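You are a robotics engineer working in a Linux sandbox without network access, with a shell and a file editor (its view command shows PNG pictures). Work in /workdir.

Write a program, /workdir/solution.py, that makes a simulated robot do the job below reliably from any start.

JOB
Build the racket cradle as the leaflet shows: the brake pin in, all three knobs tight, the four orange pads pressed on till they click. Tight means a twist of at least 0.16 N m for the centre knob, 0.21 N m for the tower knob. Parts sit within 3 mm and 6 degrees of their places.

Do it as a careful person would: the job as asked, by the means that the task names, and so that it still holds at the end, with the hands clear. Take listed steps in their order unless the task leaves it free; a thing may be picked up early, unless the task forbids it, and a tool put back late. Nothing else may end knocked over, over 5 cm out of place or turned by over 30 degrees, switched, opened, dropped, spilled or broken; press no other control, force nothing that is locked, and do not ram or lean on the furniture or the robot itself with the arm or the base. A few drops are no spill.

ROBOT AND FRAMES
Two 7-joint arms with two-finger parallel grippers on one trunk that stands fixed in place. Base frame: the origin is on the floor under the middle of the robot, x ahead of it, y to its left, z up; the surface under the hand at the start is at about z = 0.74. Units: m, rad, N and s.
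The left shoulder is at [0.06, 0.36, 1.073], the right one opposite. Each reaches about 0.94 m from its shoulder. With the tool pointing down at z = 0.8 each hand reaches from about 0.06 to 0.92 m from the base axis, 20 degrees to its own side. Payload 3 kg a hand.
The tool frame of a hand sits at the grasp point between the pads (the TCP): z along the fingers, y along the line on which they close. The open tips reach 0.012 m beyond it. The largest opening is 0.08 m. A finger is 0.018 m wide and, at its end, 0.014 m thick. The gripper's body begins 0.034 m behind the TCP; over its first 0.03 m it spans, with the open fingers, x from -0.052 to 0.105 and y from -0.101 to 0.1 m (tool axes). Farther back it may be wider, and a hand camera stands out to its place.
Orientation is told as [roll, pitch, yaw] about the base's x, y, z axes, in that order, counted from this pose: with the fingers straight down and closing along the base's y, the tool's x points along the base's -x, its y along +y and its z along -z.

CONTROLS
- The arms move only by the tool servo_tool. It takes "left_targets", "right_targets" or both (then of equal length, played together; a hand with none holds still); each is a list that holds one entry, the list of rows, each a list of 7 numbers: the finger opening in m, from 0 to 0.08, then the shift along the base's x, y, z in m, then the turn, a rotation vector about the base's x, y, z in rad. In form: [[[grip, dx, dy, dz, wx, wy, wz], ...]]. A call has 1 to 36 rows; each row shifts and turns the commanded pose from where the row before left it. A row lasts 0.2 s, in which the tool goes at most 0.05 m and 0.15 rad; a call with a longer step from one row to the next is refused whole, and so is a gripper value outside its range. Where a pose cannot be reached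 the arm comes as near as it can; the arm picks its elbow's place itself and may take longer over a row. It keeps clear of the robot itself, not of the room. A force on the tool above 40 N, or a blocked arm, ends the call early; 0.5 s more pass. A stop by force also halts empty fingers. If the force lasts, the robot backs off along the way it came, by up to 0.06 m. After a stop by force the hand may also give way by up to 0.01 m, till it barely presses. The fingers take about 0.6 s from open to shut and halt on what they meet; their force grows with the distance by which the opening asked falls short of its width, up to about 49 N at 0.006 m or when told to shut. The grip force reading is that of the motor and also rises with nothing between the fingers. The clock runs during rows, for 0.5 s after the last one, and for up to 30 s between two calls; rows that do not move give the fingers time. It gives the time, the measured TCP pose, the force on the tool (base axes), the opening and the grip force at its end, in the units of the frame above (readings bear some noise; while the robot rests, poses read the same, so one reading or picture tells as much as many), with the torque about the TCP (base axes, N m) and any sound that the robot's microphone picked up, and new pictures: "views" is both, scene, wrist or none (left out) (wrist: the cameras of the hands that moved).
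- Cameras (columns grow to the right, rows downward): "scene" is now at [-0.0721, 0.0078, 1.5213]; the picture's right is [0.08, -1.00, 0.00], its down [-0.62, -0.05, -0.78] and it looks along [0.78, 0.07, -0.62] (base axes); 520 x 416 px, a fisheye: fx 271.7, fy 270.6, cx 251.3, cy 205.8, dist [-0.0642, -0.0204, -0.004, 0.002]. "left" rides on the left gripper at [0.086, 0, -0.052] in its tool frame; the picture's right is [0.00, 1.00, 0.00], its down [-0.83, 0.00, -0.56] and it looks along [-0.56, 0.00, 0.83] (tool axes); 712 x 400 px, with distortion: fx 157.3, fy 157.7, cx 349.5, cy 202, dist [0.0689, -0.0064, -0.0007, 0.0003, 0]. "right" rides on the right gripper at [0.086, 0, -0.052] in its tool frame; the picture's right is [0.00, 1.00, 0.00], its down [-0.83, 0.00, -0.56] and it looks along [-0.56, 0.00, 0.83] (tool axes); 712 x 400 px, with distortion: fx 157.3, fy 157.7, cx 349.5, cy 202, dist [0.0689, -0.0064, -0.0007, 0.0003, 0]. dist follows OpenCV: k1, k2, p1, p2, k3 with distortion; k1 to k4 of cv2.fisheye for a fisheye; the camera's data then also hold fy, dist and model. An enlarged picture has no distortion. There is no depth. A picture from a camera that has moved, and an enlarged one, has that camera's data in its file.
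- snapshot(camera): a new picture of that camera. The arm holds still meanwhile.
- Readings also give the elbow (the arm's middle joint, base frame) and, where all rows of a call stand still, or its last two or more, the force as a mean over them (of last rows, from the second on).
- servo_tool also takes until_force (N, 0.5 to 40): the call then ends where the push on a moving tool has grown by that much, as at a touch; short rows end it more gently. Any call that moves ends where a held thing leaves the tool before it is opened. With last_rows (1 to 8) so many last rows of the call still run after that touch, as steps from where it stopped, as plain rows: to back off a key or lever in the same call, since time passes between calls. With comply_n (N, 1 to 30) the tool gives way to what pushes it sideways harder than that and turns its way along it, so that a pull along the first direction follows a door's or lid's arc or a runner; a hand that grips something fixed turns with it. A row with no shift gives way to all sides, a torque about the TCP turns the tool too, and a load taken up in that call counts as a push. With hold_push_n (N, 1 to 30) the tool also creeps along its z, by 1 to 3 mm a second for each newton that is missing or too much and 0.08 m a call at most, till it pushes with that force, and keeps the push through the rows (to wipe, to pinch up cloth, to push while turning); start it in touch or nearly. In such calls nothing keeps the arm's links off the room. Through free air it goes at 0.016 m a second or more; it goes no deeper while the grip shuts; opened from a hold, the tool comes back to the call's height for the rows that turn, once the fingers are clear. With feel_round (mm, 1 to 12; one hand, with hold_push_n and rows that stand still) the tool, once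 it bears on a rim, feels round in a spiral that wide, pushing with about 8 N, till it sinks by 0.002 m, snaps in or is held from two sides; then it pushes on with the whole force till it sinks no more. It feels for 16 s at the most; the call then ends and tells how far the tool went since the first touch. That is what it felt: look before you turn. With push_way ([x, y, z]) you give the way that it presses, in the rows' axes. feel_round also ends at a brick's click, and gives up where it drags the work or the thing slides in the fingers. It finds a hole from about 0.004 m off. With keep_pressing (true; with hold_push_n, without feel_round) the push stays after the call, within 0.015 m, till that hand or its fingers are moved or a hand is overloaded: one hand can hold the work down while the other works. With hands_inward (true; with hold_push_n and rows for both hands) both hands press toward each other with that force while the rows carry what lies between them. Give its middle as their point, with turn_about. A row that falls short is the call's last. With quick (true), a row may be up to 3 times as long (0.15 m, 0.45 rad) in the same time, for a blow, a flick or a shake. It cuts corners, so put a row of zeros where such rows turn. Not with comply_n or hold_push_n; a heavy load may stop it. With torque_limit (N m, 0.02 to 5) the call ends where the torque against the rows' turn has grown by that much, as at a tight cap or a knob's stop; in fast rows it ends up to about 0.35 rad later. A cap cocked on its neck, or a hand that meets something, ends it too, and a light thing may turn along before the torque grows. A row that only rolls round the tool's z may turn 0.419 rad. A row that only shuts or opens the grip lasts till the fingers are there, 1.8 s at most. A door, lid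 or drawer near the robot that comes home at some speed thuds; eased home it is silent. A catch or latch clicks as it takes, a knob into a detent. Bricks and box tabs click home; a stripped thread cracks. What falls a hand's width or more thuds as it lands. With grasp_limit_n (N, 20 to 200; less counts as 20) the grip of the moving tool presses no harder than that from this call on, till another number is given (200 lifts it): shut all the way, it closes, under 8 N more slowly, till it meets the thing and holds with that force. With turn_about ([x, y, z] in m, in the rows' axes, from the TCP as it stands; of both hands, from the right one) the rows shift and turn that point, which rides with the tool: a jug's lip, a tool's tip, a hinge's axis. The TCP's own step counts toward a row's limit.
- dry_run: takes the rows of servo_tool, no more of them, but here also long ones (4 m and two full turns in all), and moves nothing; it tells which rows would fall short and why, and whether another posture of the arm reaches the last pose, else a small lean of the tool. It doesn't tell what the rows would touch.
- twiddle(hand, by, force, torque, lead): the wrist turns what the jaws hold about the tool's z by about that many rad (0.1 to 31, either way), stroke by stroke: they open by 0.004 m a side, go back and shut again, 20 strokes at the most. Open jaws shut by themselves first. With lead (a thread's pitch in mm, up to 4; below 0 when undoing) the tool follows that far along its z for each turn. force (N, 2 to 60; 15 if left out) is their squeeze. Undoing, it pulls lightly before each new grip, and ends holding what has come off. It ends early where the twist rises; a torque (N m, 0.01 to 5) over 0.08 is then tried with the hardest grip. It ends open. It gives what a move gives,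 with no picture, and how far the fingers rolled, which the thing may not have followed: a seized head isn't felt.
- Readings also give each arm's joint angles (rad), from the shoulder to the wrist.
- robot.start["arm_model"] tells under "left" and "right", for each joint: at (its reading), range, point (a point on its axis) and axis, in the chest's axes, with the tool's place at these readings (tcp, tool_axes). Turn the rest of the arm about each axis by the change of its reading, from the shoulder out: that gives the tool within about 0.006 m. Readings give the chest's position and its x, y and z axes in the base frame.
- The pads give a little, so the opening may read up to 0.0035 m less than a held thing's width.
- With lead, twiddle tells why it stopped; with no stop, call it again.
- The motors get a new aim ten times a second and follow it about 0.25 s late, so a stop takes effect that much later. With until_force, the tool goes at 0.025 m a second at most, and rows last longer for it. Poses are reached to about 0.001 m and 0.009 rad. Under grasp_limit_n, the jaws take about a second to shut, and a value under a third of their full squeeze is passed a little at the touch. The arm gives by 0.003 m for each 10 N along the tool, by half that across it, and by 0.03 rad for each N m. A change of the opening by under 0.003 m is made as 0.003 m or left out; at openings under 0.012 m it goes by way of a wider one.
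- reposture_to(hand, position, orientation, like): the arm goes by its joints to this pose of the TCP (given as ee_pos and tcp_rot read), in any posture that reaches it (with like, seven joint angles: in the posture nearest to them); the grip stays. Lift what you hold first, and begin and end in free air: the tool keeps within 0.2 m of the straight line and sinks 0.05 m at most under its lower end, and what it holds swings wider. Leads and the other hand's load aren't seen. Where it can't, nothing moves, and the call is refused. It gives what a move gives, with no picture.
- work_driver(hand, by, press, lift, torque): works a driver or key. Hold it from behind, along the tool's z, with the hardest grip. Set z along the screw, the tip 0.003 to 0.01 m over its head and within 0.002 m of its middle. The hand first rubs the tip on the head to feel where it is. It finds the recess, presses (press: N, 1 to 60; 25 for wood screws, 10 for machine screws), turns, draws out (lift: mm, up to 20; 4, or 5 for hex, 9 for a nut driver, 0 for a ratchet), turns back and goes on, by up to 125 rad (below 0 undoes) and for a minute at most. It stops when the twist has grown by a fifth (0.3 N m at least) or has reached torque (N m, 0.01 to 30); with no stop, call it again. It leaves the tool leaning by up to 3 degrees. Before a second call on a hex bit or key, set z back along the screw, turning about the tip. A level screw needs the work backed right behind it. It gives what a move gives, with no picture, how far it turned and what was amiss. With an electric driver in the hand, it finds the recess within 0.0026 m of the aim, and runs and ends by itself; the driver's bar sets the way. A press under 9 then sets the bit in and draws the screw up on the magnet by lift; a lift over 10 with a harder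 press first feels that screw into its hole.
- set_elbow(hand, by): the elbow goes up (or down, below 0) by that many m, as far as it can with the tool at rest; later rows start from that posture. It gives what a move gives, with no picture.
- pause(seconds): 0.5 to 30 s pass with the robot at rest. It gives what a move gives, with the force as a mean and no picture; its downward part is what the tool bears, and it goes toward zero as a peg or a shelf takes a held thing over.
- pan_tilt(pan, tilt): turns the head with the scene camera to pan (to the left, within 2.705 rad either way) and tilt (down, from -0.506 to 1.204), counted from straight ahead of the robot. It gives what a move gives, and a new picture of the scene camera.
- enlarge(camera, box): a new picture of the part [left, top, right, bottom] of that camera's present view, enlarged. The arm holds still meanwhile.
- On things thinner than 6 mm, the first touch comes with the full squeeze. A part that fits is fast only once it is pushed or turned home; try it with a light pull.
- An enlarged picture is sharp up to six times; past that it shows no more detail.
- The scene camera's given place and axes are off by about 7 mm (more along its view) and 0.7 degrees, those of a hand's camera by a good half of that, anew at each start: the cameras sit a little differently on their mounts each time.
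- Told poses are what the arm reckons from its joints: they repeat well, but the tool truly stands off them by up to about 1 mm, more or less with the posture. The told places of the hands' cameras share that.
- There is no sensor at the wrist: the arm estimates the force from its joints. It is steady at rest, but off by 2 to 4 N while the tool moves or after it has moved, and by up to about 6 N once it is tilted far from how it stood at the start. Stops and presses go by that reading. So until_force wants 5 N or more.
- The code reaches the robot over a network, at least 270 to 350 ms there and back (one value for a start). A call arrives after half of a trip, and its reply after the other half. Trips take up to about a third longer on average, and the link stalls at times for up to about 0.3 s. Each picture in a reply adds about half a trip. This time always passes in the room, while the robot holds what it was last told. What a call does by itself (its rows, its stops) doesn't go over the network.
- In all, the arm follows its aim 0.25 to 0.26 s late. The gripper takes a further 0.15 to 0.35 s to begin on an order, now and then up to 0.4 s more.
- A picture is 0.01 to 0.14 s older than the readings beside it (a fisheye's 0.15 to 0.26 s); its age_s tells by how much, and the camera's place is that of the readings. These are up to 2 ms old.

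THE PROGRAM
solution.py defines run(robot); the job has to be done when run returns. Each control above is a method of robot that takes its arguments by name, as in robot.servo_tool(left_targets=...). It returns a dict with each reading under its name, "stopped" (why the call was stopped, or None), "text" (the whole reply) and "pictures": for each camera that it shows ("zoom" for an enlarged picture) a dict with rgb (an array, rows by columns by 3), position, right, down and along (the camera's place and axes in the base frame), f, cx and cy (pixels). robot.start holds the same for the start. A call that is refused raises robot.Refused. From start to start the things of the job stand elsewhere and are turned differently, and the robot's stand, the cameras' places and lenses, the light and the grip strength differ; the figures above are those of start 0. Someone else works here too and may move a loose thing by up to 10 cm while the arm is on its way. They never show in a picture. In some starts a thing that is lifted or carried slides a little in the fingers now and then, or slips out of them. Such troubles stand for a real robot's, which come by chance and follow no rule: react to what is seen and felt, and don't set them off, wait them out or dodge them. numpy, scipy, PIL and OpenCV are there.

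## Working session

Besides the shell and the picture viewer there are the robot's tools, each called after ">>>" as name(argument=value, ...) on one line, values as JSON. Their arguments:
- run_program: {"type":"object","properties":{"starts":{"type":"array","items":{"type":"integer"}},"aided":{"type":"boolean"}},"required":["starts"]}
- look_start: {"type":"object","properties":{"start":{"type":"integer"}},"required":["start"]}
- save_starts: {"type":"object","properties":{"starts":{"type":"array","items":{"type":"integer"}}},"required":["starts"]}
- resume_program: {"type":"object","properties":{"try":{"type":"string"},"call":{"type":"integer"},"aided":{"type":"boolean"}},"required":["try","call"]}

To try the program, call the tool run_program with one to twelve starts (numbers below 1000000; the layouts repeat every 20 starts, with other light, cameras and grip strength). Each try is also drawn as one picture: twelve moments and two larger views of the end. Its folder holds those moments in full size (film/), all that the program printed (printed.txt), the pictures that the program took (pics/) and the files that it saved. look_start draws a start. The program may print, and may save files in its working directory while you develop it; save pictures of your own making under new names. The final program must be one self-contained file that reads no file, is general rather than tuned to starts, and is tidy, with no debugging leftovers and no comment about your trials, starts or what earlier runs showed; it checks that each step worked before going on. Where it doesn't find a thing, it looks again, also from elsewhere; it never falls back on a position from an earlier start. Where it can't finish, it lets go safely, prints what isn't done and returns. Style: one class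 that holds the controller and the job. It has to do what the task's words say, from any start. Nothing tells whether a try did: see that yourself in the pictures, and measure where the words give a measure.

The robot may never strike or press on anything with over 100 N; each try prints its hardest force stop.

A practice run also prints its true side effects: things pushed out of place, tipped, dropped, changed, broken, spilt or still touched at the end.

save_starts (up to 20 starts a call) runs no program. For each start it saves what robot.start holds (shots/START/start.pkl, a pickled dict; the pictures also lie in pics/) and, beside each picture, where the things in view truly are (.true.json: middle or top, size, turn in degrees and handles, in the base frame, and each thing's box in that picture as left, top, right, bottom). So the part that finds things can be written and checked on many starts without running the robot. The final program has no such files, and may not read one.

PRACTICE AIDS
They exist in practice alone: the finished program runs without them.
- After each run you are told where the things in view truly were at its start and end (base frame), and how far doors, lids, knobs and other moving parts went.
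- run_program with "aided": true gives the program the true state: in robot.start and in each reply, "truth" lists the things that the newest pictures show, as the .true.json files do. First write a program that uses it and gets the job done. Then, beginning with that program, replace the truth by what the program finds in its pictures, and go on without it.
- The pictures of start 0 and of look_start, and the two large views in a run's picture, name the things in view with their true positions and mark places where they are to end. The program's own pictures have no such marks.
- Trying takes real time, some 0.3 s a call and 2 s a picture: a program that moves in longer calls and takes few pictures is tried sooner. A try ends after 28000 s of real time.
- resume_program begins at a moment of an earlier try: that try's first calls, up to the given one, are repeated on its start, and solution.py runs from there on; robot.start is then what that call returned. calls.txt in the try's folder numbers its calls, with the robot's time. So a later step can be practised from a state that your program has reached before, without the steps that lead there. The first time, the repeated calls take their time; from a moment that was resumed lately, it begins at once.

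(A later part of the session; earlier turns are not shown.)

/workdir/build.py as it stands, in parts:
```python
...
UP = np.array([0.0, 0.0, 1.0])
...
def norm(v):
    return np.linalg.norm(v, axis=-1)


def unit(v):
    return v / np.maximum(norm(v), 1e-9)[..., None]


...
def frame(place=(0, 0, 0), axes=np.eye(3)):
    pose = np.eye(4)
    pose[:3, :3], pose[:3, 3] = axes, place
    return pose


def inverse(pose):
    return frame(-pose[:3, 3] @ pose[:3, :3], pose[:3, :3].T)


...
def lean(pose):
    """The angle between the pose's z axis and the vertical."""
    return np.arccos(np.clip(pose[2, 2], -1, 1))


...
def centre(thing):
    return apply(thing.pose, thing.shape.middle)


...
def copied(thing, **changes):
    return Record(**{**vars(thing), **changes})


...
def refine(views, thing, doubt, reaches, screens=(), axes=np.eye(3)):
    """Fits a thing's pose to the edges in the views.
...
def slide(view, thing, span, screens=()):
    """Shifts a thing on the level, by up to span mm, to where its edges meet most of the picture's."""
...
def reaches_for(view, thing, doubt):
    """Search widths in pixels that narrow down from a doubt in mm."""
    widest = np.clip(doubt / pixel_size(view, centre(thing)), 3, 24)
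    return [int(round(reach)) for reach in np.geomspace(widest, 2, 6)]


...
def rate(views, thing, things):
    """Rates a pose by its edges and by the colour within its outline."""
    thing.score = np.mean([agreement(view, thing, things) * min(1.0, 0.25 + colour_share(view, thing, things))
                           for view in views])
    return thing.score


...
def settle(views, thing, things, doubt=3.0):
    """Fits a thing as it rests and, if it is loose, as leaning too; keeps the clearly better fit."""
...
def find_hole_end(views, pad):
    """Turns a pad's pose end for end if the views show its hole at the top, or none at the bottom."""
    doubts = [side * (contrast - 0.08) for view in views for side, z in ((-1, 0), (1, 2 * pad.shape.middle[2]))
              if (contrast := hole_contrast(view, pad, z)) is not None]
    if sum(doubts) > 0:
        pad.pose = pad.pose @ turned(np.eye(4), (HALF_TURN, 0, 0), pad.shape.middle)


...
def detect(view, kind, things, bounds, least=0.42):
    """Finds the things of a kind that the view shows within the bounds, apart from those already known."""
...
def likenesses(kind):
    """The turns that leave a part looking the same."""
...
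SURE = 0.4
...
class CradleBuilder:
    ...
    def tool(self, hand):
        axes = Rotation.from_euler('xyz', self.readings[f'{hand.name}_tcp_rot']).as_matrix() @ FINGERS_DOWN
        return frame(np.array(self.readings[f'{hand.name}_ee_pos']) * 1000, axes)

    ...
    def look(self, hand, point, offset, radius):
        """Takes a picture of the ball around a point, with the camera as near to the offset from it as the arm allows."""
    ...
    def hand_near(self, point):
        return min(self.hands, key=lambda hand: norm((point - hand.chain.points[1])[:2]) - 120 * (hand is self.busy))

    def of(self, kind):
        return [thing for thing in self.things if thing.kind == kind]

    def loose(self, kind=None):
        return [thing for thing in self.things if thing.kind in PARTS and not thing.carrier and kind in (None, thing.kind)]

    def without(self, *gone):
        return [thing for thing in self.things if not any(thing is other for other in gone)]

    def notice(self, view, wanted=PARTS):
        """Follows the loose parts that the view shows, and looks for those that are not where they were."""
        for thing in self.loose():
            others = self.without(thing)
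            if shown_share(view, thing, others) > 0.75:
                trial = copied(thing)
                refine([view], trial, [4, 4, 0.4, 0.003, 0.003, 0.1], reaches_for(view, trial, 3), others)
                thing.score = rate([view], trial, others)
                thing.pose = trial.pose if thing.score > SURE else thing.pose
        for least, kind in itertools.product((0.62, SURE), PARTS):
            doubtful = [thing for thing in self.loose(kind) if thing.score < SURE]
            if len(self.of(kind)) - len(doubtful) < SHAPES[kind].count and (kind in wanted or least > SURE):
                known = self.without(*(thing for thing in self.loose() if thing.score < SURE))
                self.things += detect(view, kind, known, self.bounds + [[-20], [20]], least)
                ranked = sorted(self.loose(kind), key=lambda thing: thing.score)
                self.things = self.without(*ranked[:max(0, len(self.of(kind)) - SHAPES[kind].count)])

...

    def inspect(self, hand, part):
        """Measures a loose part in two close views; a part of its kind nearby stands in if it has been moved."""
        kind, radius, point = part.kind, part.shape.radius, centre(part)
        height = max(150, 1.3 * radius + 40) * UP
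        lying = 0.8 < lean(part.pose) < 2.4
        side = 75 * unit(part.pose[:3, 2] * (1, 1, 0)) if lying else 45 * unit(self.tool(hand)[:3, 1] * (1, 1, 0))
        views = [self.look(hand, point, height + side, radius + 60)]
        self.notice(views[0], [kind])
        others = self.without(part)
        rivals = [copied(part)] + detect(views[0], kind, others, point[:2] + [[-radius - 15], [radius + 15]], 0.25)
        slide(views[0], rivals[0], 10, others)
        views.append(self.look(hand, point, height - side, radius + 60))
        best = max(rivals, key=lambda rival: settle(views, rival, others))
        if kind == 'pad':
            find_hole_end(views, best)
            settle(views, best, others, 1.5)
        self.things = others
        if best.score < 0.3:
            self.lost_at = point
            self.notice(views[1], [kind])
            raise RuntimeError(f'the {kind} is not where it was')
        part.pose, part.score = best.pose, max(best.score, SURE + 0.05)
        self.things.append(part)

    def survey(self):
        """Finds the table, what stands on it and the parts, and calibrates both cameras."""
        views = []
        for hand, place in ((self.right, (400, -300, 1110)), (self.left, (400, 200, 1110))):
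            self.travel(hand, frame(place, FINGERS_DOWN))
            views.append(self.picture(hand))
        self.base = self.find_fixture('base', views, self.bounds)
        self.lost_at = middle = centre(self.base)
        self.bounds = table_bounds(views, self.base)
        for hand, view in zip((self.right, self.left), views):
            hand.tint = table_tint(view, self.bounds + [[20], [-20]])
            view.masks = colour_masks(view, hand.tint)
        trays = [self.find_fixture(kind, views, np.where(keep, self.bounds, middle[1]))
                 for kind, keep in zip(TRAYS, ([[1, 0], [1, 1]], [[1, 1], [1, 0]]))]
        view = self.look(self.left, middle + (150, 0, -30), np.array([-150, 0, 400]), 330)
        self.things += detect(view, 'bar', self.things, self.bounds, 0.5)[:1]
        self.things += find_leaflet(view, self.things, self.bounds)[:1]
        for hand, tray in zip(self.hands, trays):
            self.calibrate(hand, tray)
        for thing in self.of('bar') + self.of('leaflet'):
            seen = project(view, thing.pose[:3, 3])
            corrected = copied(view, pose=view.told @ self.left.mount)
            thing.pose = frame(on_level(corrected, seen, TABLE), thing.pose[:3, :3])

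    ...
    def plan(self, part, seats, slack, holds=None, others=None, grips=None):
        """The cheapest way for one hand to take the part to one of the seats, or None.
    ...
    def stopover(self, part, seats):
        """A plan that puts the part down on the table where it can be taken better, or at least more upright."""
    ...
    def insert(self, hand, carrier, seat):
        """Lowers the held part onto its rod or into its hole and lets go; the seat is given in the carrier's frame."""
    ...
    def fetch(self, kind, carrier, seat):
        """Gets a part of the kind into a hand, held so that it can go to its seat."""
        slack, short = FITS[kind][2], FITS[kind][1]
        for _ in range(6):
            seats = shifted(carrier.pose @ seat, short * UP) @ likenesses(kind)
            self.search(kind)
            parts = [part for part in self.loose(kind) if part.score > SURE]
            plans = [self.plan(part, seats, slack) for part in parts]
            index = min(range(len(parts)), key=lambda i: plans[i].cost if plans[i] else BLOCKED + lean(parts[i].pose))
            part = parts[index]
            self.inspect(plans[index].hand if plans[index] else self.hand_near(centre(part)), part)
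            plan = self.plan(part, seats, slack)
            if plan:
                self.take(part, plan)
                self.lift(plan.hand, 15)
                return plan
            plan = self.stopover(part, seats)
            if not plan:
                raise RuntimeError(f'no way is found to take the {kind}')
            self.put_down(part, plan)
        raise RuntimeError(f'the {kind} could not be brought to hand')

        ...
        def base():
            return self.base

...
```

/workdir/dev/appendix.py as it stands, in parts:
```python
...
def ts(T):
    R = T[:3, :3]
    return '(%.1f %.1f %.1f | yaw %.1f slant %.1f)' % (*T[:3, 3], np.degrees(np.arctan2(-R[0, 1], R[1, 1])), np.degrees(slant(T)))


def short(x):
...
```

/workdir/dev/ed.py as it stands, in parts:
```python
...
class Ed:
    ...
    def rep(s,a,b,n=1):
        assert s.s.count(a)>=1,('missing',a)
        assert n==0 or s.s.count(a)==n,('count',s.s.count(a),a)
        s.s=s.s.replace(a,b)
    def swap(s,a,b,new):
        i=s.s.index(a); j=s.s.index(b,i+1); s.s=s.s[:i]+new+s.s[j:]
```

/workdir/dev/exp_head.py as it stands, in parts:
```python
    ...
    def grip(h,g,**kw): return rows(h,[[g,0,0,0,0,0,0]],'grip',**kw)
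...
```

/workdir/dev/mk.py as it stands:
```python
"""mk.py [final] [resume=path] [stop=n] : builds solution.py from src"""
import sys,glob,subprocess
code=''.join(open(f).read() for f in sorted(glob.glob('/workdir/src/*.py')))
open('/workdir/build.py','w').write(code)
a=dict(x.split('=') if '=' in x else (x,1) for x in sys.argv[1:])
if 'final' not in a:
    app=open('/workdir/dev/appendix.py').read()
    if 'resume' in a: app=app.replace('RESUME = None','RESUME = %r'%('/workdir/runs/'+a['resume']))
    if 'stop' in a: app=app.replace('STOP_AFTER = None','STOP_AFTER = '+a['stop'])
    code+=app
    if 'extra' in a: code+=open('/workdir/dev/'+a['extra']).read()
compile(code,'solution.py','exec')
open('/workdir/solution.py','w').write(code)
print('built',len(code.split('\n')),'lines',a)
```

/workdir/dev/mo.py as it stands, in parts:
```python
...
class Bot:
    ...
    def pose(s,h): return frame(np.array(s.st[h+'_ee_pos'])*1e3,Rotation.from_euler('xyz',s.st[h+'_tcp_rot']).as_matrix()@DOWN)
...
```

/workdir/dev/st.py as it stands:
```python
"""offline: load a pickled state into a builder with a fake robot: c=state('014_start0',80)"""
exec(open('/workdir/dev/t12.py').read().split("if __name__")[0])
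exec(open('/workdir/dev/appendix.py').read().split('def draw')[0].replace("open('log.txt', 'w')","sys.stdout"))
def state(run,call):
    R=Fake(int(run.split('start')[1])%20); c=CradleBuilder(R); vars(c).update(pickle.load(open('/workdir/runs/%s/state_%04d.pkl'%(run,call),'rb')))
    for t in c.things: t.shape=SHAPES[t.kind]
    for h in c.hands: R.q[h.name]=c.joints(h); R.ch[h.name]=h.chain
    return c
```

View /tmp/a.png

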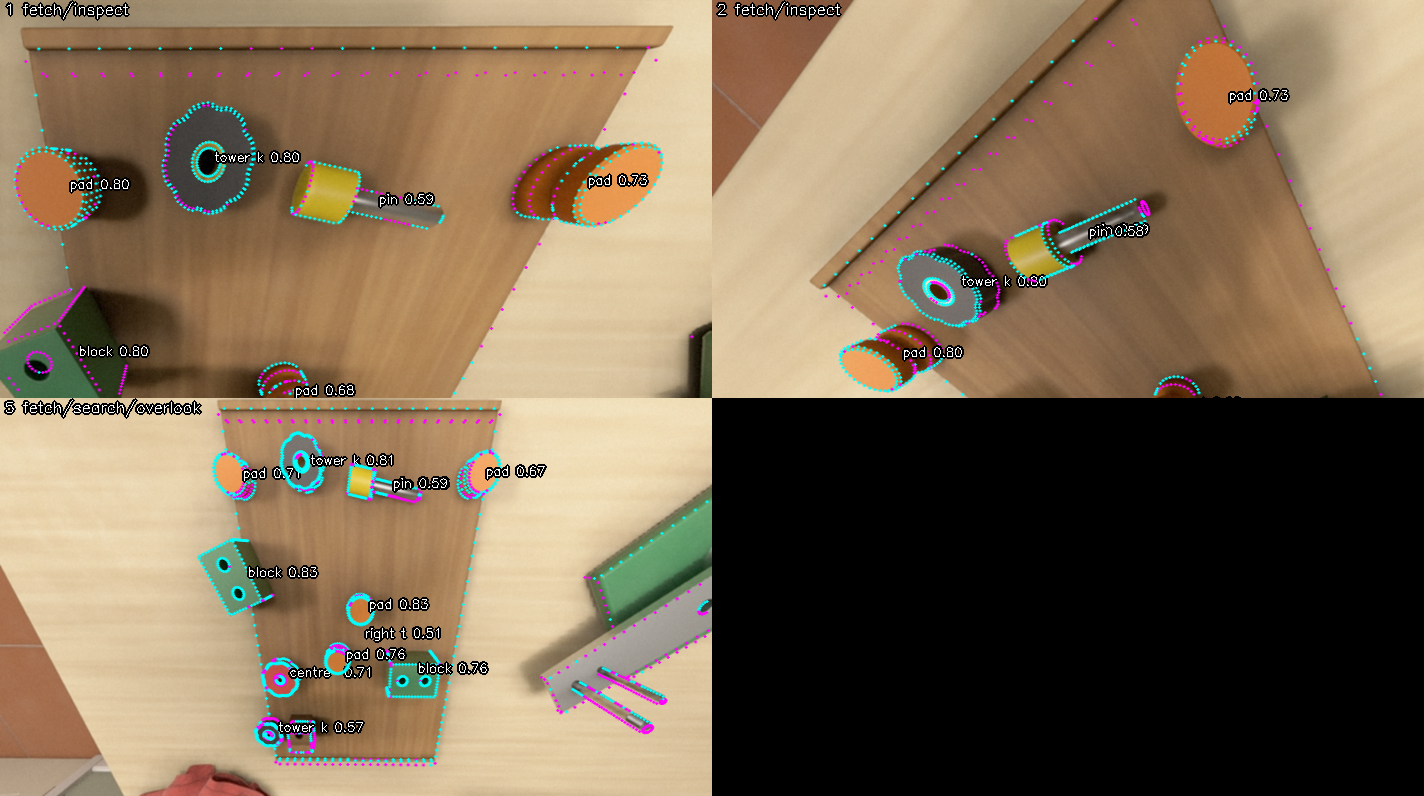

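```bash
cd /workdir && cat dev/ed.py && python - <<'E'
import sys; sys.path.insert(0,'dev')
from ed import Ed
with Ed('e_reach') as e:
    e.rep("'pin': [((0, 0, 48), None, 18), ((0, 0, 52), None, 18)],","'pin': [((0, 0, z), None, 18) for z in (49, 53, 44)] + [((0, 0, 24), None, 8)],")
E
python dev/mk.py stop=6; cat > /tmp/q.py <<'E'
exec(open('/workdir/dev/st.py').read())
import time
for run,call in (('014_start0',80),('016_start1',80)):
    c=state(run,call)
    pin=c.of('pin')[0]; seats=c.base.pose@frame((55,0,22))@likenesses('pin')
    if '016' in run: pin.pose[0,3]=539.3
    print(run,short(pin),short(c.base))
    t=time.time(); p=c.plan(pin,seats,15); print('plan',p and short(p),time.time()-t)
    if p: print(ts(p.seat@inverse(pin.pose)@p.grip.tool))
    t=time.time(); p=c.stopover(pin,seats); print('stop',p and short(p),time.time()-t)
    if p:
        there=copied(pin,pose=p.seat); p2=c.plan(there,seats,15,others=c.without(pin)); print(p2 and short(p2)); 
        if p2: print(ts(p2.seat@inverse(there.pose)@p2.grip.tool))
E
python /tmp/q.py
```

```text
"""tiny edit helpers: with Ed('f_job') as e: e.rep(old,new); e.swap(start,end,new)"""
class Ed:
    def __init__(s,n): s.p='/workdir/'+(n if '.' in n else 'src/'+n+'.py')
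    def __enter__(s): s.s=open(s.p).read(); return s
    def __exit__(s,t,*a):
        if t is None: open(s.p,'w').write(s.s)
    def rep(s,a,b,n=1):
        assert s.s.count(a)>=1,('missing',a)
        assert n==0 or s.s.count(a)==n,('count',s.s.count(a),a)
        s.s=s.s.replace(a,b)
    def swap(s,a,b,new):
        i=s.s.index(a); j=s.s.index(b,i+1); s.s=s.s[:i]+new+s.s[j:]
built 1967 lines {'stop': '6'}
014_start0 pin(374.2 -221.3 757.0 | yaw -20.5 lean 90.0) s0.59 base(435.5 151.5 740.0 | yaw 160.2 lean 0.0) s0.75
plan None 0.11722683906555176
stop plan[left c0.93 take(357.0 -267.2 765.2 | yaw -110.5 slant 0.0) w18 o32 early0.0 seat(360.0 -51.5 749.0 | yaw 0.0 lean 90.0)] 0.1951920986175537
plan[right c3.20 take(360.0 -104.5 753.8 | yaw 90.0 slant 11.5) w18 o32 early10.5 seat(383.7 170.2 762.0 | yaw -169.8 lean 0.0)]
(384.5 165.5 815.0 | yaw -79.8 slant 78.5)
016_start1 pin(539.3 -156.0 757.0 | yaw -10.4 lean 90.0) s0.60 base(578.6 127.7 740.0 | yaw 129.8 lean 0.0) s0.66
plan plan[right c3.04 take(529.8 -208.1 765.8 | yaw 79.6 slant 11.5) w18 o32 early0.5 seat(543.4 170.0 762.0 | yaw 114.8 lean 0.0)] 0.08955192565917969
(535.5 166.3 815.0 | yaw -155.2 slant 78.5)
stop plan[left c0.59 take(530.5 -204.2 765.2 | yaw -100.4 slant 0.0) w18 o32 early0.0 seat(540.0 -11.5 749.0 | yaw 0.0 lean 90.0)] 0.2739856243133545
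plan[left c3.46 take(540.0 -60.5 753.6 | yaw -90.0 slant 31.5) w18 o32 early3.6 seat(543.4 170.0 762.0 | yaw -50.2 lean 0.0)]
(546.9 172.9 811.0 | yaw -140.2 slant 58.5)
```

>>> resume_program(try="runs/014_start1", call=78)

```text
start 1: the program ran to its end; ended at 222 s after 44 calls; force stops 0; side effects: none; picture: runs/017_start1/film.png
truly, at the start (base frame, m): cradle base middle [0.577, 0.127, 0.78], turned 130.0 degrees; thrust ring middle [0.752, -0.205, 0.752], turned 90.0 degrees; turntable bar middle [0.775, 0.134, 0.79], turned -103.0 degrees; brake pin middle [0.537, -0.184, 0.757], turned -10.0 degrees; tower block middle [0.68, -0.149, 0.773], turned -90.0 degrees; shoulder arm middle [0.754, 0.459, 0.776], turned -1.0 degrees; head support middle [0.543, 0.518, 0.775], turned -91.0 degrees; tower block middle [0.596, -0.308, 0.773], turned -159.0 degrees; shoulder arm middle [0.639, 0.462, 0.776], turned -1.0 degrees; head support middle [0.541, 0.413, 0.775], turned -91.0 degrees; centre knob middle [0.691, -0.286, 0.757], turned 3.0 degrees; tower knob middle [0.521, -0.248, 0.757], turned -101.0 degrees; shoulder pad middle [0.528, -0.111, 0.761], turned -97.0 degrees; shoulder pad middle [0.622, -0.201, 0.761], turned -138.0 degrees; tower knob middle [0.759, -0.309, 0.757], turned 178.0 degrees; shoulder pad middle [0.529, -0.302, 0.761], turned 27.0 degrees
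truly, at the end (base frame, m): cradle base middle [0.577, 0.127, 0.78], turned 130.0 degrees; thrust ring middle [0.577, 0.128, 0.784], turned -159.0 degrees; turntable bar middle [0.578, 0.127, 0.839], turned -50.0 degrees; brake pin middle [0.534, -0.183, 0.757], turned -10.0 degrees; tower block middle [0.68, -0.149, 0.773], turned -90.0 degrees; shoulder arm middle [0.754, 0.459, 0.776], turned -1.0 degrees; head support middle [0.543, 0.518, 0.775], turned -91.0 degrees; tower block middle [0.596, -0.308, 0.773], turned -159.0 degrees; shoulder arm middle [0.639, 0.462, 0.776], turned -1.0 degrees; head support middle [0.541, 0.413, 0.775], turned -91.0 degrees; centre knob middle [0.691, -0.286, 0.757], turned 3.0 degrees; tower knob middle [0.521, -0.248, 0.757], turned -101.0 degrees; shoulder pad middle [0.528, -0.111, 0.761], turned -97.0 degrees; shoulder pad middle [0.622, -0.201, 0.761], turned -138.0 degrees; shoulder pad middle [0.529, -0.302, 0.761], turned 27.0 degrees; shoulder pad middle [0.669, -0.224, 0.761], turned 117.0 degrees
pin: no way is found to take the pin; trying again
pin: no way is found to take the pin; trying again
pin: no way is found to take the pin; trying again
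pin: no way is found to take the pin; trying again
pin: no way is found to take the pin; trying again
pin: no way is found to take the pin; trying again
pin: no way is found to take the pin; trying again
pin: no way is found to take the pin; trying again
Stopped: the pin could not be put on. Not done: pin, centre knob, block, block, arm, arm, support, support, tower knob, tower knob, pad, pad, pad, pad.
calls 122 clock 222 cpu 5 MB 133
```

```bash
cd /workdir && cat src/d_finding.py | sed -n 1,215p
```

```text
# ---------------------------------------------------------------------------------- finding things

TABLE_TINT = np.array([0.13, 0.27])
FAR = 1100.0


def within(view, bounds):
    """Tells which pixels look at the part of the table between two corners."""
    grid = np.stack(np.meshgrid(np.arange(0, view.size[0], 4), np.arange(0, view.size[1], 4)), -1)
    ground = on_level(view, grid, TABLE + 10)[..., :2]
    mask = ((ground > bounds[0]) & (ground < bounds[1])).all(-1).astype(np.uint8)
    return cv2.resize(mask, tuple(view.size), interpolation=cv2.INTER_NEAREST) > 0


def tints(rgb):
    """log(red / green) and log(green / blue) of each pixel, and its lightness."""
    level = np.log(cv2.GaussianBlur(rgb.astype(np.float32), (0, 0), 1.0) + 6)
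    return level[..., :2] - level[..., 1:], level[..., 1]


def table_tint(view, bounds):
    """The tint of the bare table in this camera, against which all colours are told."""
    values = tints(view.rgb)[0][(view.rgb.max(2) < 248) & (view.rgb[..., 1] > 90) & within(view, bounds)][::7]
    tint = TABLE_TINT
    for width in (0.13, 0.1, 0.07, 0.05, 0.04):
        near = values[norm(values - tint) < width]
        tint = np.median(near, 0) if len(near) > 30 else tint
    return tint


def without_holes(mask):
    outlines, family = cv2.findContours(mask.astype(np.uint8), cv2.RETR_CCOMP, cv2.CHAIN_APPROX_SIMPLE)
    holes = [hole for hole, parent in zip(outlines, family[0, :, 3] if outlines else [])
             if parent >= 0 and cv2.contourArea(hole) < 0.4 * cv2.contourArea(outlines[parent])]
    return cv2.drawContours(mask.astype(np.uint8), holes, -1, 1, -1) > 0


def colour_masks(view, tint):
    values, light = tints(view.rgb)
    red, yellow = values[..., 0] - tint[0], values[..., 1] - tint[1]
    light = light - np.percentile(light[::4, ::4], 80)
    glare = (view.rgb[..., 1] > 248) & (view.rgb[..., 2] < 238)
    plain = (red + yellow < -0.11) & (yellow < -0.06) & (yellow > -0.4) & (red > -0.22) & ~glare
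    green = (red < -0.17 - 0.2 * np.maximum(yellow - 0.4, 0)) & (yellow > -0.13)
    black = plain & (light < -0.2) | (light < -1.5) & (np.abs(red) < 0.17) & (np.abs(yellow) < 0.33)
    return {'green': green,
            'blue': (yellow < -0.36) & (red < 0),
            'yellow': (yellow > 0.22) & (red < 0.1 + 0.05 * yellow) & ~green,
            'orange': (red > 0.27) & (red + yellow > 0.68) & (red < 0.45 + 0.4 * yellow) & (light > -2),
            'red': without_holes((red > 0.5) & (red > 0.45 + 0.4 * yellow)),
            'wood': (red > 0.11) & (red < 0.36) & (yellow > 0.05) & (yellow < 0.55),
            'room': (red > -0.17) & (red < 0.075) & (np.abs(yellow) < 0.085) | glare,
            'black': without_holes(black), 'white': without_holes(plain & (light > -0.8)),
            'grey': plain, 'metal': plain, 'paper': plain & (light > -0.8), 'vague': plain | (light < -1.2)}


def outline(view, thing, canvas, value, colour=None, origin=(0, 0), scale=1.0):
    """Paints the thing's solids, or those of one colour, as the view shows them."""
    for solid in thing.shape.solids:
        if colour in (None, solid.colour):
            corners = apply(thing.pose, solid.corners)
            if ((corners - view.pose[:3, 3]) @ view.pose[:3, 2]).max() > 5:
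                pixels = np.clip((project(view, corners) - origin) * scale, -4000, 4000)
                cv2.fillConvexPoly(canvas, cv2.convexHull((pixels * 8).astype(np.int32)), value, cv2.LINE_8, 3)
    return canvas


def plan_view(view, corners, cell):
    """A camera at the view's place that looks straight down on the table between two corners."""
    plan = Record(pose=frame(view.pose[:3, 3], np.diag([1.0, -1, -1])), f=(view.pose[2, 3] - TABLE) / cell, axis=0)
    pixels = project(plan, np.c_[corners, [TABLE, TABLE]])
    plan.axis, plan.size = -pixels.min(0), np.ptp(pixels, axis=0).astype(int)
    plan.source = project(view, on_level(plan, np.dstack(np.meshgrid(*map(np.arange, plan.size))), TABLE))
    return plan


def floor_at(point, things):
    """The height of the table, tray or base plate under a point."""
    height = TABLE
    for thing in things:
        if thing.kind in ('base', *TRAYS):
            plate = thing.shape.solids[0].corners.max(0)
            if (np.abs(apply(inverse(thing.pose), point)[:2]) < plate[:2]).all():
                height = max(height, thing.pose[2, 3] + plate[2])
    return height


def resting(shape, axes, spot, things):
    """The pose in which a shape with these axes rests with its middle over the spot."""
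    place = np.r_[spot[:2], 0] - axes @ shape.middle
    place[2] = floor_at(np.r_[spot[:2], TABLE], things) - (shape.corners @ axes[2]).min()
    return frame(place, axes)


def resting_on_sight(view, shape, axes, pixel, things):
    pose = resting(shape, axes, on_level(view, pixel, TABLE + 20), things)
    for _ in range(2):
        pose = resting(shape, axes, on_level(view, pixel, apply(pose, shape.middle)[2]), things)
    return pose


def rest_axes(shape, step):
    for index, (rest, period) in enumerate(shape.rests):
        for yaw in np.arange(0, max(period, 1e-3) - 1e-6, step):
            yield index, rot(0, 0, yaw) @ rest


def outline_guesses(view, kind, patch, evidence, things):
    """Slides the outline of every resting pose over a patch of pixels, and rates the best overlap of each."""
    shape = SHAPES[kind]
    colours = sorted({solid.colour for solid in shape.solids}, key=lambda colour: colour != shape.colour)
    ground = on_level(view, patch, TABLE)
    spot = np.median(ground, 0)
    cell = min(shape.radius / 22, 1.2 if kind == 'pin' else 5)
    room = 1.5 * shape.radius * np.array([[-1], [1]])
    plan = plan_view(view, np.percentile(ground[:, :2], (1, 99), axis=0) + room, cell)
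    window = np.dstack([cv2.remap(evidence(colour), plan.source.astype(np.float32), None, cv2.INTER_LINEAR)
                        for colour in colours])
    guesses = []
    for rest, axes in rest_axes(shape, 0.175 if kind == 'pin' else np.clip(9 / shape.radius, 0.06, 0.26)):
        thing = thing_of(kind, resting_on_sight(plan, shape, axes, project(plan, spot), things))
        pixels = project(plan, apply(thing.pose, shape.corners))
        corner = pixels.min(0)
        label = np.zeros(np.minimum(np.ptp(pixels, axis=0) + 2, plan.size).astype(int)[::-1], np.uint8)
        for index, colour in enumerate(colours, 1):
            outline(plan, thing, label, index, colour, corner)
        stamp = np.dstack([label == index + 1 for index in range(len(colours))]).astype(np.float32)
        _, overlap, _, at = cv2.minMaxLoc(cv2.matchTemplate(window, stamp, cv2.TM_CCORR))
        if overlap > 0.12 * (label == 1).sum():
            thing.pose = resting_on_sight(plan, shape, axes, project(plan, centre(thing)) + at - corner, things)
            thing.rest, thing.score = rest, overlap
            guesses.append(thing)
    return guesses


def agreement(view, thing, things):
    """The share of a thing's edges that the picture bears out; a part that hardly shows gets little."""
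    found, expected = edge_support(view, thing, things, max(1.2, 0.3 / pixel_size(view, centre(thing))))
    if thing.kind not in FIXTURES and not thing.carrier:
        expected = max(expected, 0.6 * len(facing_edges(thing.shape, apply(inverse(thing.pose), view.pose[:3, 3]))))
    return found / (expected + 6)


def colour_share(view, thing, things):
    area = outline(view, thing, np.zeros(view.size[::-1] // 2, np.uint8), 1, thing.shape.colour, scale=0.5)
    for other in (*view.screens, *things):
        if other is not thing and other.kind not in FIXTURES and centre(other)[2] > centre(thing)[2]:
            outline(view, other, area, 0, scale=0.5)
    filled = view.masks[thing.shape.colour][::2, ::2][:area.shape[0], :area.shape[1]][area > 0]
    return filled.sum() / (len(filled) + 1)


def rate(views, thing, things):
    """Rates a pose by its edges and by the colour within its outline."""
    thing.score = np.mean([agreement(view, thing, things) * min(1.0, 0.25 + colour_share(view, thing, things))
                           for view in views])
    return thing.score


def shown_share(view, thing, things):
    facing = facing_edges(thing.shape, apply(inverse(thing.pose), view.pose[:3, 3]))
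    return len(visible_edges(view, thing, things)) / (len(facing) + 1)


def settle(views, thing, things, doubt=3.0):
    """Fits a thing as it rests and, if it is loose, as leaning too; keeps the clearly better fit."""
    reaches = reaches_for(views[0], thing, doubt)
    height, tilt = (0.01, 1e-4) if thing.kind in FIXTURES else (0.1 if len(views) == 1 else 0.6, 0.002)
    refine(views, thing, [2 * doubt, 2 * doubt, height, tilt, tilt, 0.3], reaches, things)
    if rate(views, thing, things) > 0.2 and thing.kind not in FIXTURES:
        free, others = copied(thing), [other for other in things if other is not thing]
        refine(views, free, [5, 5, 4, 0.25, 0.25, 0.3], reaches, others)
        sunk = TABLE - apply(free.pose, free.shape.corners)[:, 2].min()
        if rate(views, free, others) > thing.score + 0.04 and sunk < 3:
            thing.pose, thing.score = free.pose, free.score
    return thing.score


def hole_contrast(view, thing, z):
    """How much darker the middle of a round part's end face at height z is than the face around it."""
    outward = thing.pose[:3, 2] * np.sign(z - thing.shape.middle[2])
    if unit(view.pose[:3, 3] - apply(thing.pose, (0, 0, z))) @ outward < 0.12:
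        return None
    spots = [project(view, apply(thing.pose, np.c_[circle(radius, count=12), np.full(12, z)])) for radius in (1.8, 7)]
    inner, outer = (sample(view.tones[..., 0], spot[None]) for spot in spots)
    return 1 - np.median(inner) / np.median(outer)


def find_hole_end(views, pad):
    """Turns a pad's pose end for end if the views show its hole at the top, or none at the bottom."""
    doubts = [side * (contrast - 0.08) for view in views for side, z in ((-1, 0), (1, 2 * pad.shape.middle[2]))
              if (contrast := hole_contrast(view, pad, z)) is not None]
    if sum(doubts) > 0:
        pad.pose = pad.pose @ turned(np.eye(4), (HALF_TURN, 0, 0), pad.shape.middle)


def best_fit(view, guesses, things):
    """Of the guesses with the best outlines, refines those whose edges agree most and returns the best."""
    guesses = sorted(guesses, key=lambda thing: -thing.score)
    first = {thing.rest: thing for thing in guesses[::-1] if thing.score > 0.6 * guesses[0].score}
    guesses = [thing for thing in guesses[:24] if thing.score > 0.8 * guesses[0].score]
    rough = {}
    for thing in guesses:
        found, expected = edge_support(view, thing, things, max(1.5, 1.0 / pixel_size(view, centre(thing))))
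        rough[id(thing)] = found / (expected + 6) + 0.5 * thing.score / guesses[0].score
    finalists = {id(thing): thing for thing in (*sorted(guesses, key=lambda t: -rough[id(t)])[:4], *first.values())}
    doubt = np.clip(0.08 * guesses[0].shape.radius, 3, 10)
    return max(finalists.values(), key=lambda thing: settle([view], thing, things, doubt))


def detect(view, kind, things, bounds, least=0.42):
    """Finds the things of a kind that the view shows within the bounds, apart from those already known."""
    shape, found = SHAPES[kind], []
    taken = np.zeros(view.size[::-1], np.uint8)
    for thing in (*view.screens, *things):
```

```bash
cd /workdir && cat src/c_edges.py
```

```text
# ------------------------------------------------------------------------------------ edge fitting

def view_of(picture, mount):
    """A picture with its camera's pose, corrected by the error found for the camera's mount."""
    axes = Rotation.from_matrix(np.array([picture['right'], picture['down'], picture['along']]).T).as_matrix()
    told = frame(np.array(picture['position']) * 1000, axes)
    rgb = np.asarray(picture['rgb'])
    tones = cv2.GaussianBlur(np.sqrt(rgb.astype(np.float32) + 4), (0, 0), 0.8)
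    grain = float(np.median(norm(tones[::3, 1::3][:, :-1] - tones[::3, ::3][:, :tones[:, 1::3].shape[1] - 1])))
    return Record(rgb=rgb, tones=tones, faint=max(0.1, 2.2 * grain), told=told, pose=told @ mount, screens=[],
                  f=picture['f'], axis=np.array([picture['cx'], picture['cy']]), size=np.array(rgb.shape[1::-1]))


def project(view, points):
    local = (points - view.pose[:3, 3]) @ view.pose[:3, :3]
    return local[..., :2] / np.maximum(local[..., 2:], 5) * view.f + view.axis


def in_picture(view, pixels, border=0):
    return ((pixels >= border) & (pixels < view.size - border)).all(-1)


def sight(view, pixels):
    """The directions in which the pixels look."""
    flat = (np.asarray(pixels, float) - view.axis) / view.f
    return unit(np.concatenate([flat, np.ones(flat.shape[:-1] + (1,))], -1) @ view.pose[:3, :3].T)


def on_level(view, pixels, z):
    """Where the pixels' lines of sight meet the level plane at height z."""
    way = sight(view, pixels)
    return view.pose[:3, 3] + way * ((z - view.pose[2, 3]) / np.minimum(way[..., 2:], -0.05))


def pixel_size(view, point):
    return norm(point - view.pose[:3, 3]) * (unit(point - view.pose[:3, 3]) @ view.pose[:3, 2]) / view.f


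def facing_edges(shape, eye):
    """The edge samples of a shape that show from a point in its own frame."""
    edges = shape.edges
    way = unit(eye - edges[:, :3])
    one, other = (way * edges[:, 6:9]).sum(1), (way * edges[:, 9:12]).sum(1)
    edges = edges[np.where(edges[:, 12] > 0, one * other < 0, np.maximum(one, other) > 0.1)]
    return edges[~hidden(shape.solids, edges[:, :3], eye)]


def visible_edges(view, thing, screens=()):
    """The edge samples of a thing that show in the view, in the thing's own frame."""
    eye = view.pose[:3, 3]
    edges = facing_edges(thing.shape, apply(inverse(thing.pose), eye))
    edges = edges[in_picture(view, project(view, apply(thing.pose, edges[:, :3])), 4)]
    for screen in (*view.screens, *screens):
        to_thing, to_screen = centre(thing) - eye, centre(screen) - eye
        spread = thing.shape.radius / norm(to_thing) + screen.shape.radius / norm(to_screen)
        if screen is not thing and len(edges) and norm(unit(to_thing) - unit(to_screen)) < 1.3 * spread:
            back = inverse(screen.pose)
            edges = edges[~hidden(screen.shape.solids, apply(back @ thing.pose, edges[:, :3]), apply(back, eye))]
    return edges


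def sample(image, pixels):
    return cv2.remap(image, pixels.astype(np.float32), None, cv2.INTER_LINEAR, borderMode=cv2.BORDER_REPLICATE)


def projected_edges(view, pose, edges):
    """Edge samples as points in the room and as pixels, with the picture's directions along and across them."""
    points = apply(pose, edges[:, :3])
    pixels = project(view, points)
    along = unit(project(view, points + 0.1 * edges[:, 3:6] @ pose[:3, :3].T) - pixels)
    return points, pixels, along, along[:, ::-1] * (-1, 1)


def match_edges(view, pose, edges, reach):
    """Looks across each edge sample for the picture's edge, up to reach pixels away."""
    points, pixels, along, across = projected_edges(view, pose, edges)
    steps = np.arange(-reach - 1, reach + 1.01, 0.5)
    lines = pixels[:, None] + steps[:, None] * across[:, None]
    rows = [sample(view.tones, lines + side * along[:, None]) for side in (-1.5, 0, 1.5)]
    mean = sum(rows) / 3
    slope = norm(mean[:, 2:] - mean[:, :-2])
    peak = (slope[:, 1:-1] > slope[:, :-2]) & (slope[:, 1:-1] >= slope[:, 2:])
    strength = np.maximum(slope[:, 1:-1] - norm(rows[2] - rows[0])[:, 2:-2] * 0.6, 0) * peak
    steps = steps[2:-2]
    best = (np.minimum(strength, 1.2) * np.exp(-(steps / reach) ** 2)).argmax(1)
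    before, at, after = (slope[np.arange(len(best)), best + i] for i in range(3))
    miss = steps[best] + np.clip(0.25 * (before - after) / np.minimum(before - 2 * at + after, -1e-6), -0.5, 0.5)
    weight = np.clip(strength[np.arange(len(best)), best] / view.faint - 0.5, 0, 2) / 2
    return Record(points=points, pixels=pixels, across=across, miss=miss, weight=weight)


def edge_support(view, thing, screens=(), slack=1.2):
    """How many of a thing's edge samples the picture bears out, and how many should show."""
    edges = visible_edges(view, thing, screens)
    if len(edges) < 8:
        return 0.0, max(len(edges), 1)
    match = match_edges(view, thing.pose, edges, round(2 * slack))
    return float((np.minimum(2 * match.weight, 1) * np.exp(-(match.miss / slack) ** 2 / 2)).sum()), len(edges)


def pull(view, match, about, reach):
    """Weighted equations that move a thing's edges onto those of the picture: a shift and a turn about a point."""
    axes = view.pose[:3, :3]
    depth = (match.points - view.pose[:3, 3]) @ axes[:, 2]
    flat = (match.pixels - view.axis) / view.f
    slope = np.c_[match.across, -(match.across * flat).sum(1)] @ axes.T * (view.f / depth)[:, None]
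    weight = match.weight / (1 + (match.miss / max(0.5, reach / 3)) ** 2)
    weight = np.sqrt(weight * 60 / (60 + weight.sum())) / max(0.4, reach / 4)
    return np.c_[slope, cross(match.points - about, slope)] * weight[:, None], match.miss * weight


def refine(views, thing, doubt, reaches, screens=(), axes=np.eye(3)):
    """Fits a thing's pose to the edges in the views.

    doubt holds how far the present pose may be off: three shifts and three turns along the given axes.
    """
    prior = np.kron(np.eye(2), axes.T) / np.array(doubt, float)[:, None]
    moved = np.zeros(6)
    for index, reach in enumerate(reaches):
        if index % 3 == 0:
            samples = [(view, visible_edges(view, thing, screens)) for view in views]
        about = centre(thing)
        parts = [pull(view, match_edges(view, thing.pose, edges, reach), about, reach)
                 for view, edges in samples if len(edges)]
        step = np.linalg.lstsq(np.vstack([prior] + [a for a, _ in parts]),
                               np.concatenate([-prior @ moved] + [b for _, b in parts]), rcond=None)[0]
        thing.pose = shifted(turned(thing.pose, step[3:], about), step[:3])
        moved += step


def slide(view, thing, span, screens=()):
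    """Shifts a thing on the level, by up to span mm, to where its edges meet most of the picture's."""
    edges = visible_edges(view, thing, screens)
    if len(edges) < 8:
        return
    points, _, _, across = projected_edges(view, thing.pose, edges[::len(edges) // 250 + 1])
    ticks = np.linspace(-span, span, 25)
    shifts = np.stack(np.meshgrid(ticks, ticks, 0), -1).reshape(-1, 3)
    gap = np.clip(span / 16 / pixel_size(view, centre(thing)), 1, 12)
    soft, pixels = cv2.GaussianBlur(view.tones, (0, 0), 0.6 * gap), project(view, points + shifts[:, None])
    steps = [norm(sample(soft, pixels + gap * way) - sample(soft, pixels - gap * way))
             for way in (across, across[:, ::-1] * (-1, 1))]
    thing.pose = shifted(thing.pose, shifts[np.sqrt(np.clip(steps[0] - 0.7 * steps[1], 0, 1.5)).sum(1).argmax()])


def reaches_for(view, thing, doubt):
    """Search widths in pixels that narrow down from a doubt in mm."""
    widest = np.clip(doubt / pixel_size(view, centre(thing)), 3, 24)
    return [int(round(reach)) for reach in np.geomspace(widest, 2, 6)]


def sighting(view, thing, things):
    """The picture's edges that belong to a thing, found while the camera's pose is still uncertain; or None."""
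    seen, others = copied(thing), [other for other in things if other is not thing]
    slide(view, seen, 16, others)
    refine([view], seen, [3, 3, 4, 0.02, 0.02, 0.05], reaches_for(view, seen, 2.5), others)
    edges = visible_edges(view, seen, others)
    if len(edges) < 40 or edge_support(view, seen, others)[0] < 0.55 * len(edges):
        return None
    match = match_edges(view, seen.pose, edges, 2)
    return Record(view=view, thing=thing, spots=edges[:, :3], across=match.across, weight=match.weight,
                  found=match.pixels + match.miss[:, None] * match.across)


def fit_mount(sightings, things, mount):
    """Fits the camera's place on its hand, and the level places of the things, to sightings from all round."""
    doubt = np.r_[[5] * 3, [0.006] * 3, [30, 30, 0.05, 1e-3, 1e-3, 1] * len(things)]
    moved = np.r_[mount[:3, 3], rotvec(mount[:3, :3]), np.zeros(6 * len(things))]
    for reach in (60, 30, 15, 8, 5, 4, 4):
        rows, misses = [np.diag(1 / doubt)], [-moved / doubt]
        for seen in sightings:
            view, first = seen.view, 6 + 6 * [thing is seen.thing for thing in things].index(True)
            view.pose = view.told @ mount
            seen.points = apply(seen.thing.pose, seen.spots)
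            seen.pixels = project(view, seen.points)
            seen.miss = ((seen.found - seen.pixels) * seen.across).sum(1)
            slopes, miss = pull(view, seen, centre(seen.thing), reach)
            row = np.zeros((len(miss), len(doubt)))
            row[:, first:first + 6] = slopes
            row[:, :6] = -pull(view, seen, view.pose[:3, 3], reach)[0] @ np.kron(np.eye(2), view.pose[:3, :3])
            rows.append(row * max(1, reach / 4))
            misses.append(miss * max(1, reach / 4))
        step = np.linalg.lstsq(np.vstack(rows), np.concatenate(misses), rcond=None)[0]
        moved += step
        mount = mount @ frame(step[:3], rot(*step[3:6]))
        for thing, part in zip(things, step[6:].reshape(-1, 6)):
            thing.pose = shifted(turned(thing.pose, part[3:], centre(thing)), part[:3])
    return mount
```

```bash
cd /workdir && python - <<'E'
import sys; sys.path.insert(0,'dev')
from ed import Ed
with Ed('f_job') as e:
    e.swap("    def inspect(self, hand, part):","    def survey(self):",'''    def inspect(self, hand, part):
        """Measures a loose part in two close views and returns it, or the one of its kind that now lies there."""
        kind, radius, point = part.kind, part.shape.radius, centre(part)
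        height = max(150, 1.3 * radius + 40) * UP
        lying = 0.8 < lean(part.pose) < 2.4
        side = 75 * unit(part.pose[:3, 2] * (1, 1, 0)) if lying else 45 * unit(self.tool(hand)[:3, 1] * (1, 1, 0))
        views = [self.look(hand, point, height + side, radius + 60)]
        self.notice(views[0], [kind])
        self.things = others = self.without(*(thing for thing in self.loose(kind) if norm(centre(thing) - point) < 20))
        rivals = [part] + detect(views[0], kind, others, point[:2] + [[-radius - 15], [radius + 15]], 0.25)
        slide(views[0], part, 10, others)
        views.append(self.look(hand, point, height - side, radius + 60))
        best = max(rivals, key=lambda rival: settle(views, rival, others))
        if best.score < 0.3:
            self.lost_at = point
            self.notice(views[1], [kind])
            raise RuntimeError(f'the {kind} is not where it was')
        if kind == 'pad':
            find_hole_end(views, best)
            settle(views, best, others, 1.5)
        best.score = max(best.score, SURE + 0.05)
        self.things = others + [best]
        return best

''')
    e.rep('''        self.things = others = self.without(*(thing for thing in self.loose(kind) if norm(centre(thing) - point) < 20))
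''','''        others = self.without(*(thing for thing in self.loose(kind) if norm(centre(thing) - point) < 20))
''')
    e.rep('''        if best.score < 0.3:
            self.lost_at = point
''','''        if best.score < 0.3:
            self.things, self.lost_at = others, point
''')
    e.rep('''            part = parts[index]
            self.inspect(plans[index].hand if plans[index] else self.hand_near(centre(part)), part)
''','''            part = self.inspect(plans[index].hand if plans[index] else self.hand_near(centre(parts[index])), parts[index])
''')
    e.rep('''                trial = copied(thing)
                refine([view], trial, [4, 4, 0.4, 0.003, 0.003, 0.1], reaches_for(view, trial, 3), others)
                thing.score = rate([view], trial, others)
                thing.pose = trial.pose if thing.score > SURE else thing.pose
''','''                trials = [copied(thing), copied(thing)]
                slide(view, trials[1], 10, others)
                for trial in trials:
                    refine([view], trial, [4, 4, 0.4, 0.003, 0.003, 0.1], reaches_for(view, trial, 2.5), others)
                best = max(trials, key=lambda trial: rate([view], trial, others))
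                thing.score, thing.pose = best.score, best.pose if best.score > SURE else thing.pose
''')
E
python dev/mk.py stop=6
```

```text
built 1968 lines {'stop': '6'}
```

>>> resume_program(try="runs/014_start1", call=78)

```text
start 1: the program ran to its end; ended at 520 s after 117 calls; force stops 0; side effects: none; picture: runs/018_start1/film.png
truly, at the start (base frame, m): cradle base middle [0.577, 0.127, 0.78], turned 130.0 degrees; thrust ring middle [0.752, -0.205, 0.752], turned 90.0 degrees; turntable bar middle [0.775, 0.134, 0.79], turned -103.0 degrees; brake pin middle [0.537, -0.184, 0.757], turned -10.0 degrees; tower block middle [0.68, -0.149, 0.773], turned -90.0 degrees; shoulder arm middle [0.754, 0.459, 0.776], turned -1.0 degrees; head support middle [0.543, 0.518, 0.775], turned -91.0 degrees; tower block middle [0.596, -0.308, 0.773], turned -159.0 degrees; shoulder arm middle [0.639, 0.462, 0.776], turned -1.0 degrees; head support middle [0.541, 0.413, 0.775], turned -91.0 degrees; centre knob middle [0.691, -0.286, 0.757], turned 3.0 degrees; tower knob middle [0.521, -0.248, 0.757], turned -101.0 degrees; shoulder pad middle [0.528, -0.111, 0.761], turned -97.0 degrees; shoulder pad middle [0.622, -0.201, 0.761], turned -138.0 degrees; tower knob middle [0.759, -0.309, 0.757], turned 178.0 degrees; shoulder pad middle [0.529, -0.302, 0.761], turned 27.0 degrees
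truly, at the end (base frame, m): cradle base middle [0.577, 0.127, 0.78], turned 130.0 degrees; thrust ring middle [0.577, 0.128, 0.784], turned -159.0 degrees; turntable bar middle [0.578, 0.127, 0.839], turned -51.0 degrees; brake pin middle [0.542, 0.169, 0.793], turned 172.0 degrees; tower block middle [0.672, 0.012, 0.826], turned -51.0 degrees; shoulder arm middle [0.754, 0.459, 0.776], turned -1.0 degrees; head support middle [0.543, 0.518, 0.775], turned -91.0 degrees; tower block middle [0.483, 0.243, 0.826], turned -49.0 degrees; shoulder arm middle [0.639, 0.462, 0.776], turned -1.0 degrees; head support middle [0.541, 0.413, 0.775], turned -91.0 degrees; centre knob middle [0.577, 0.127, 0.81], turned -58.0 degrees; tower knob middle [0.521, -0.248, 0.757], turned -101.0 degrees; shoulder pad middle [0.528, -0.111, 0.761], turned -97.0 degrees; shoulder pad middle [0.622, -0.201, 0.761], turned -138.0 degrees; shoulder pad middle [0.529, -0.302, 0.761], turned 27.0 degrees; shoulder pad middle [0.669, -0.224, 0.761], turned 117.0 degrees
Stopped: dev stop. Not done: arm, arm, support, support, tower knob, tower knob, pad, pad, pad, pad.
calls 195 clock 520 cpu 7 MB 133
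```

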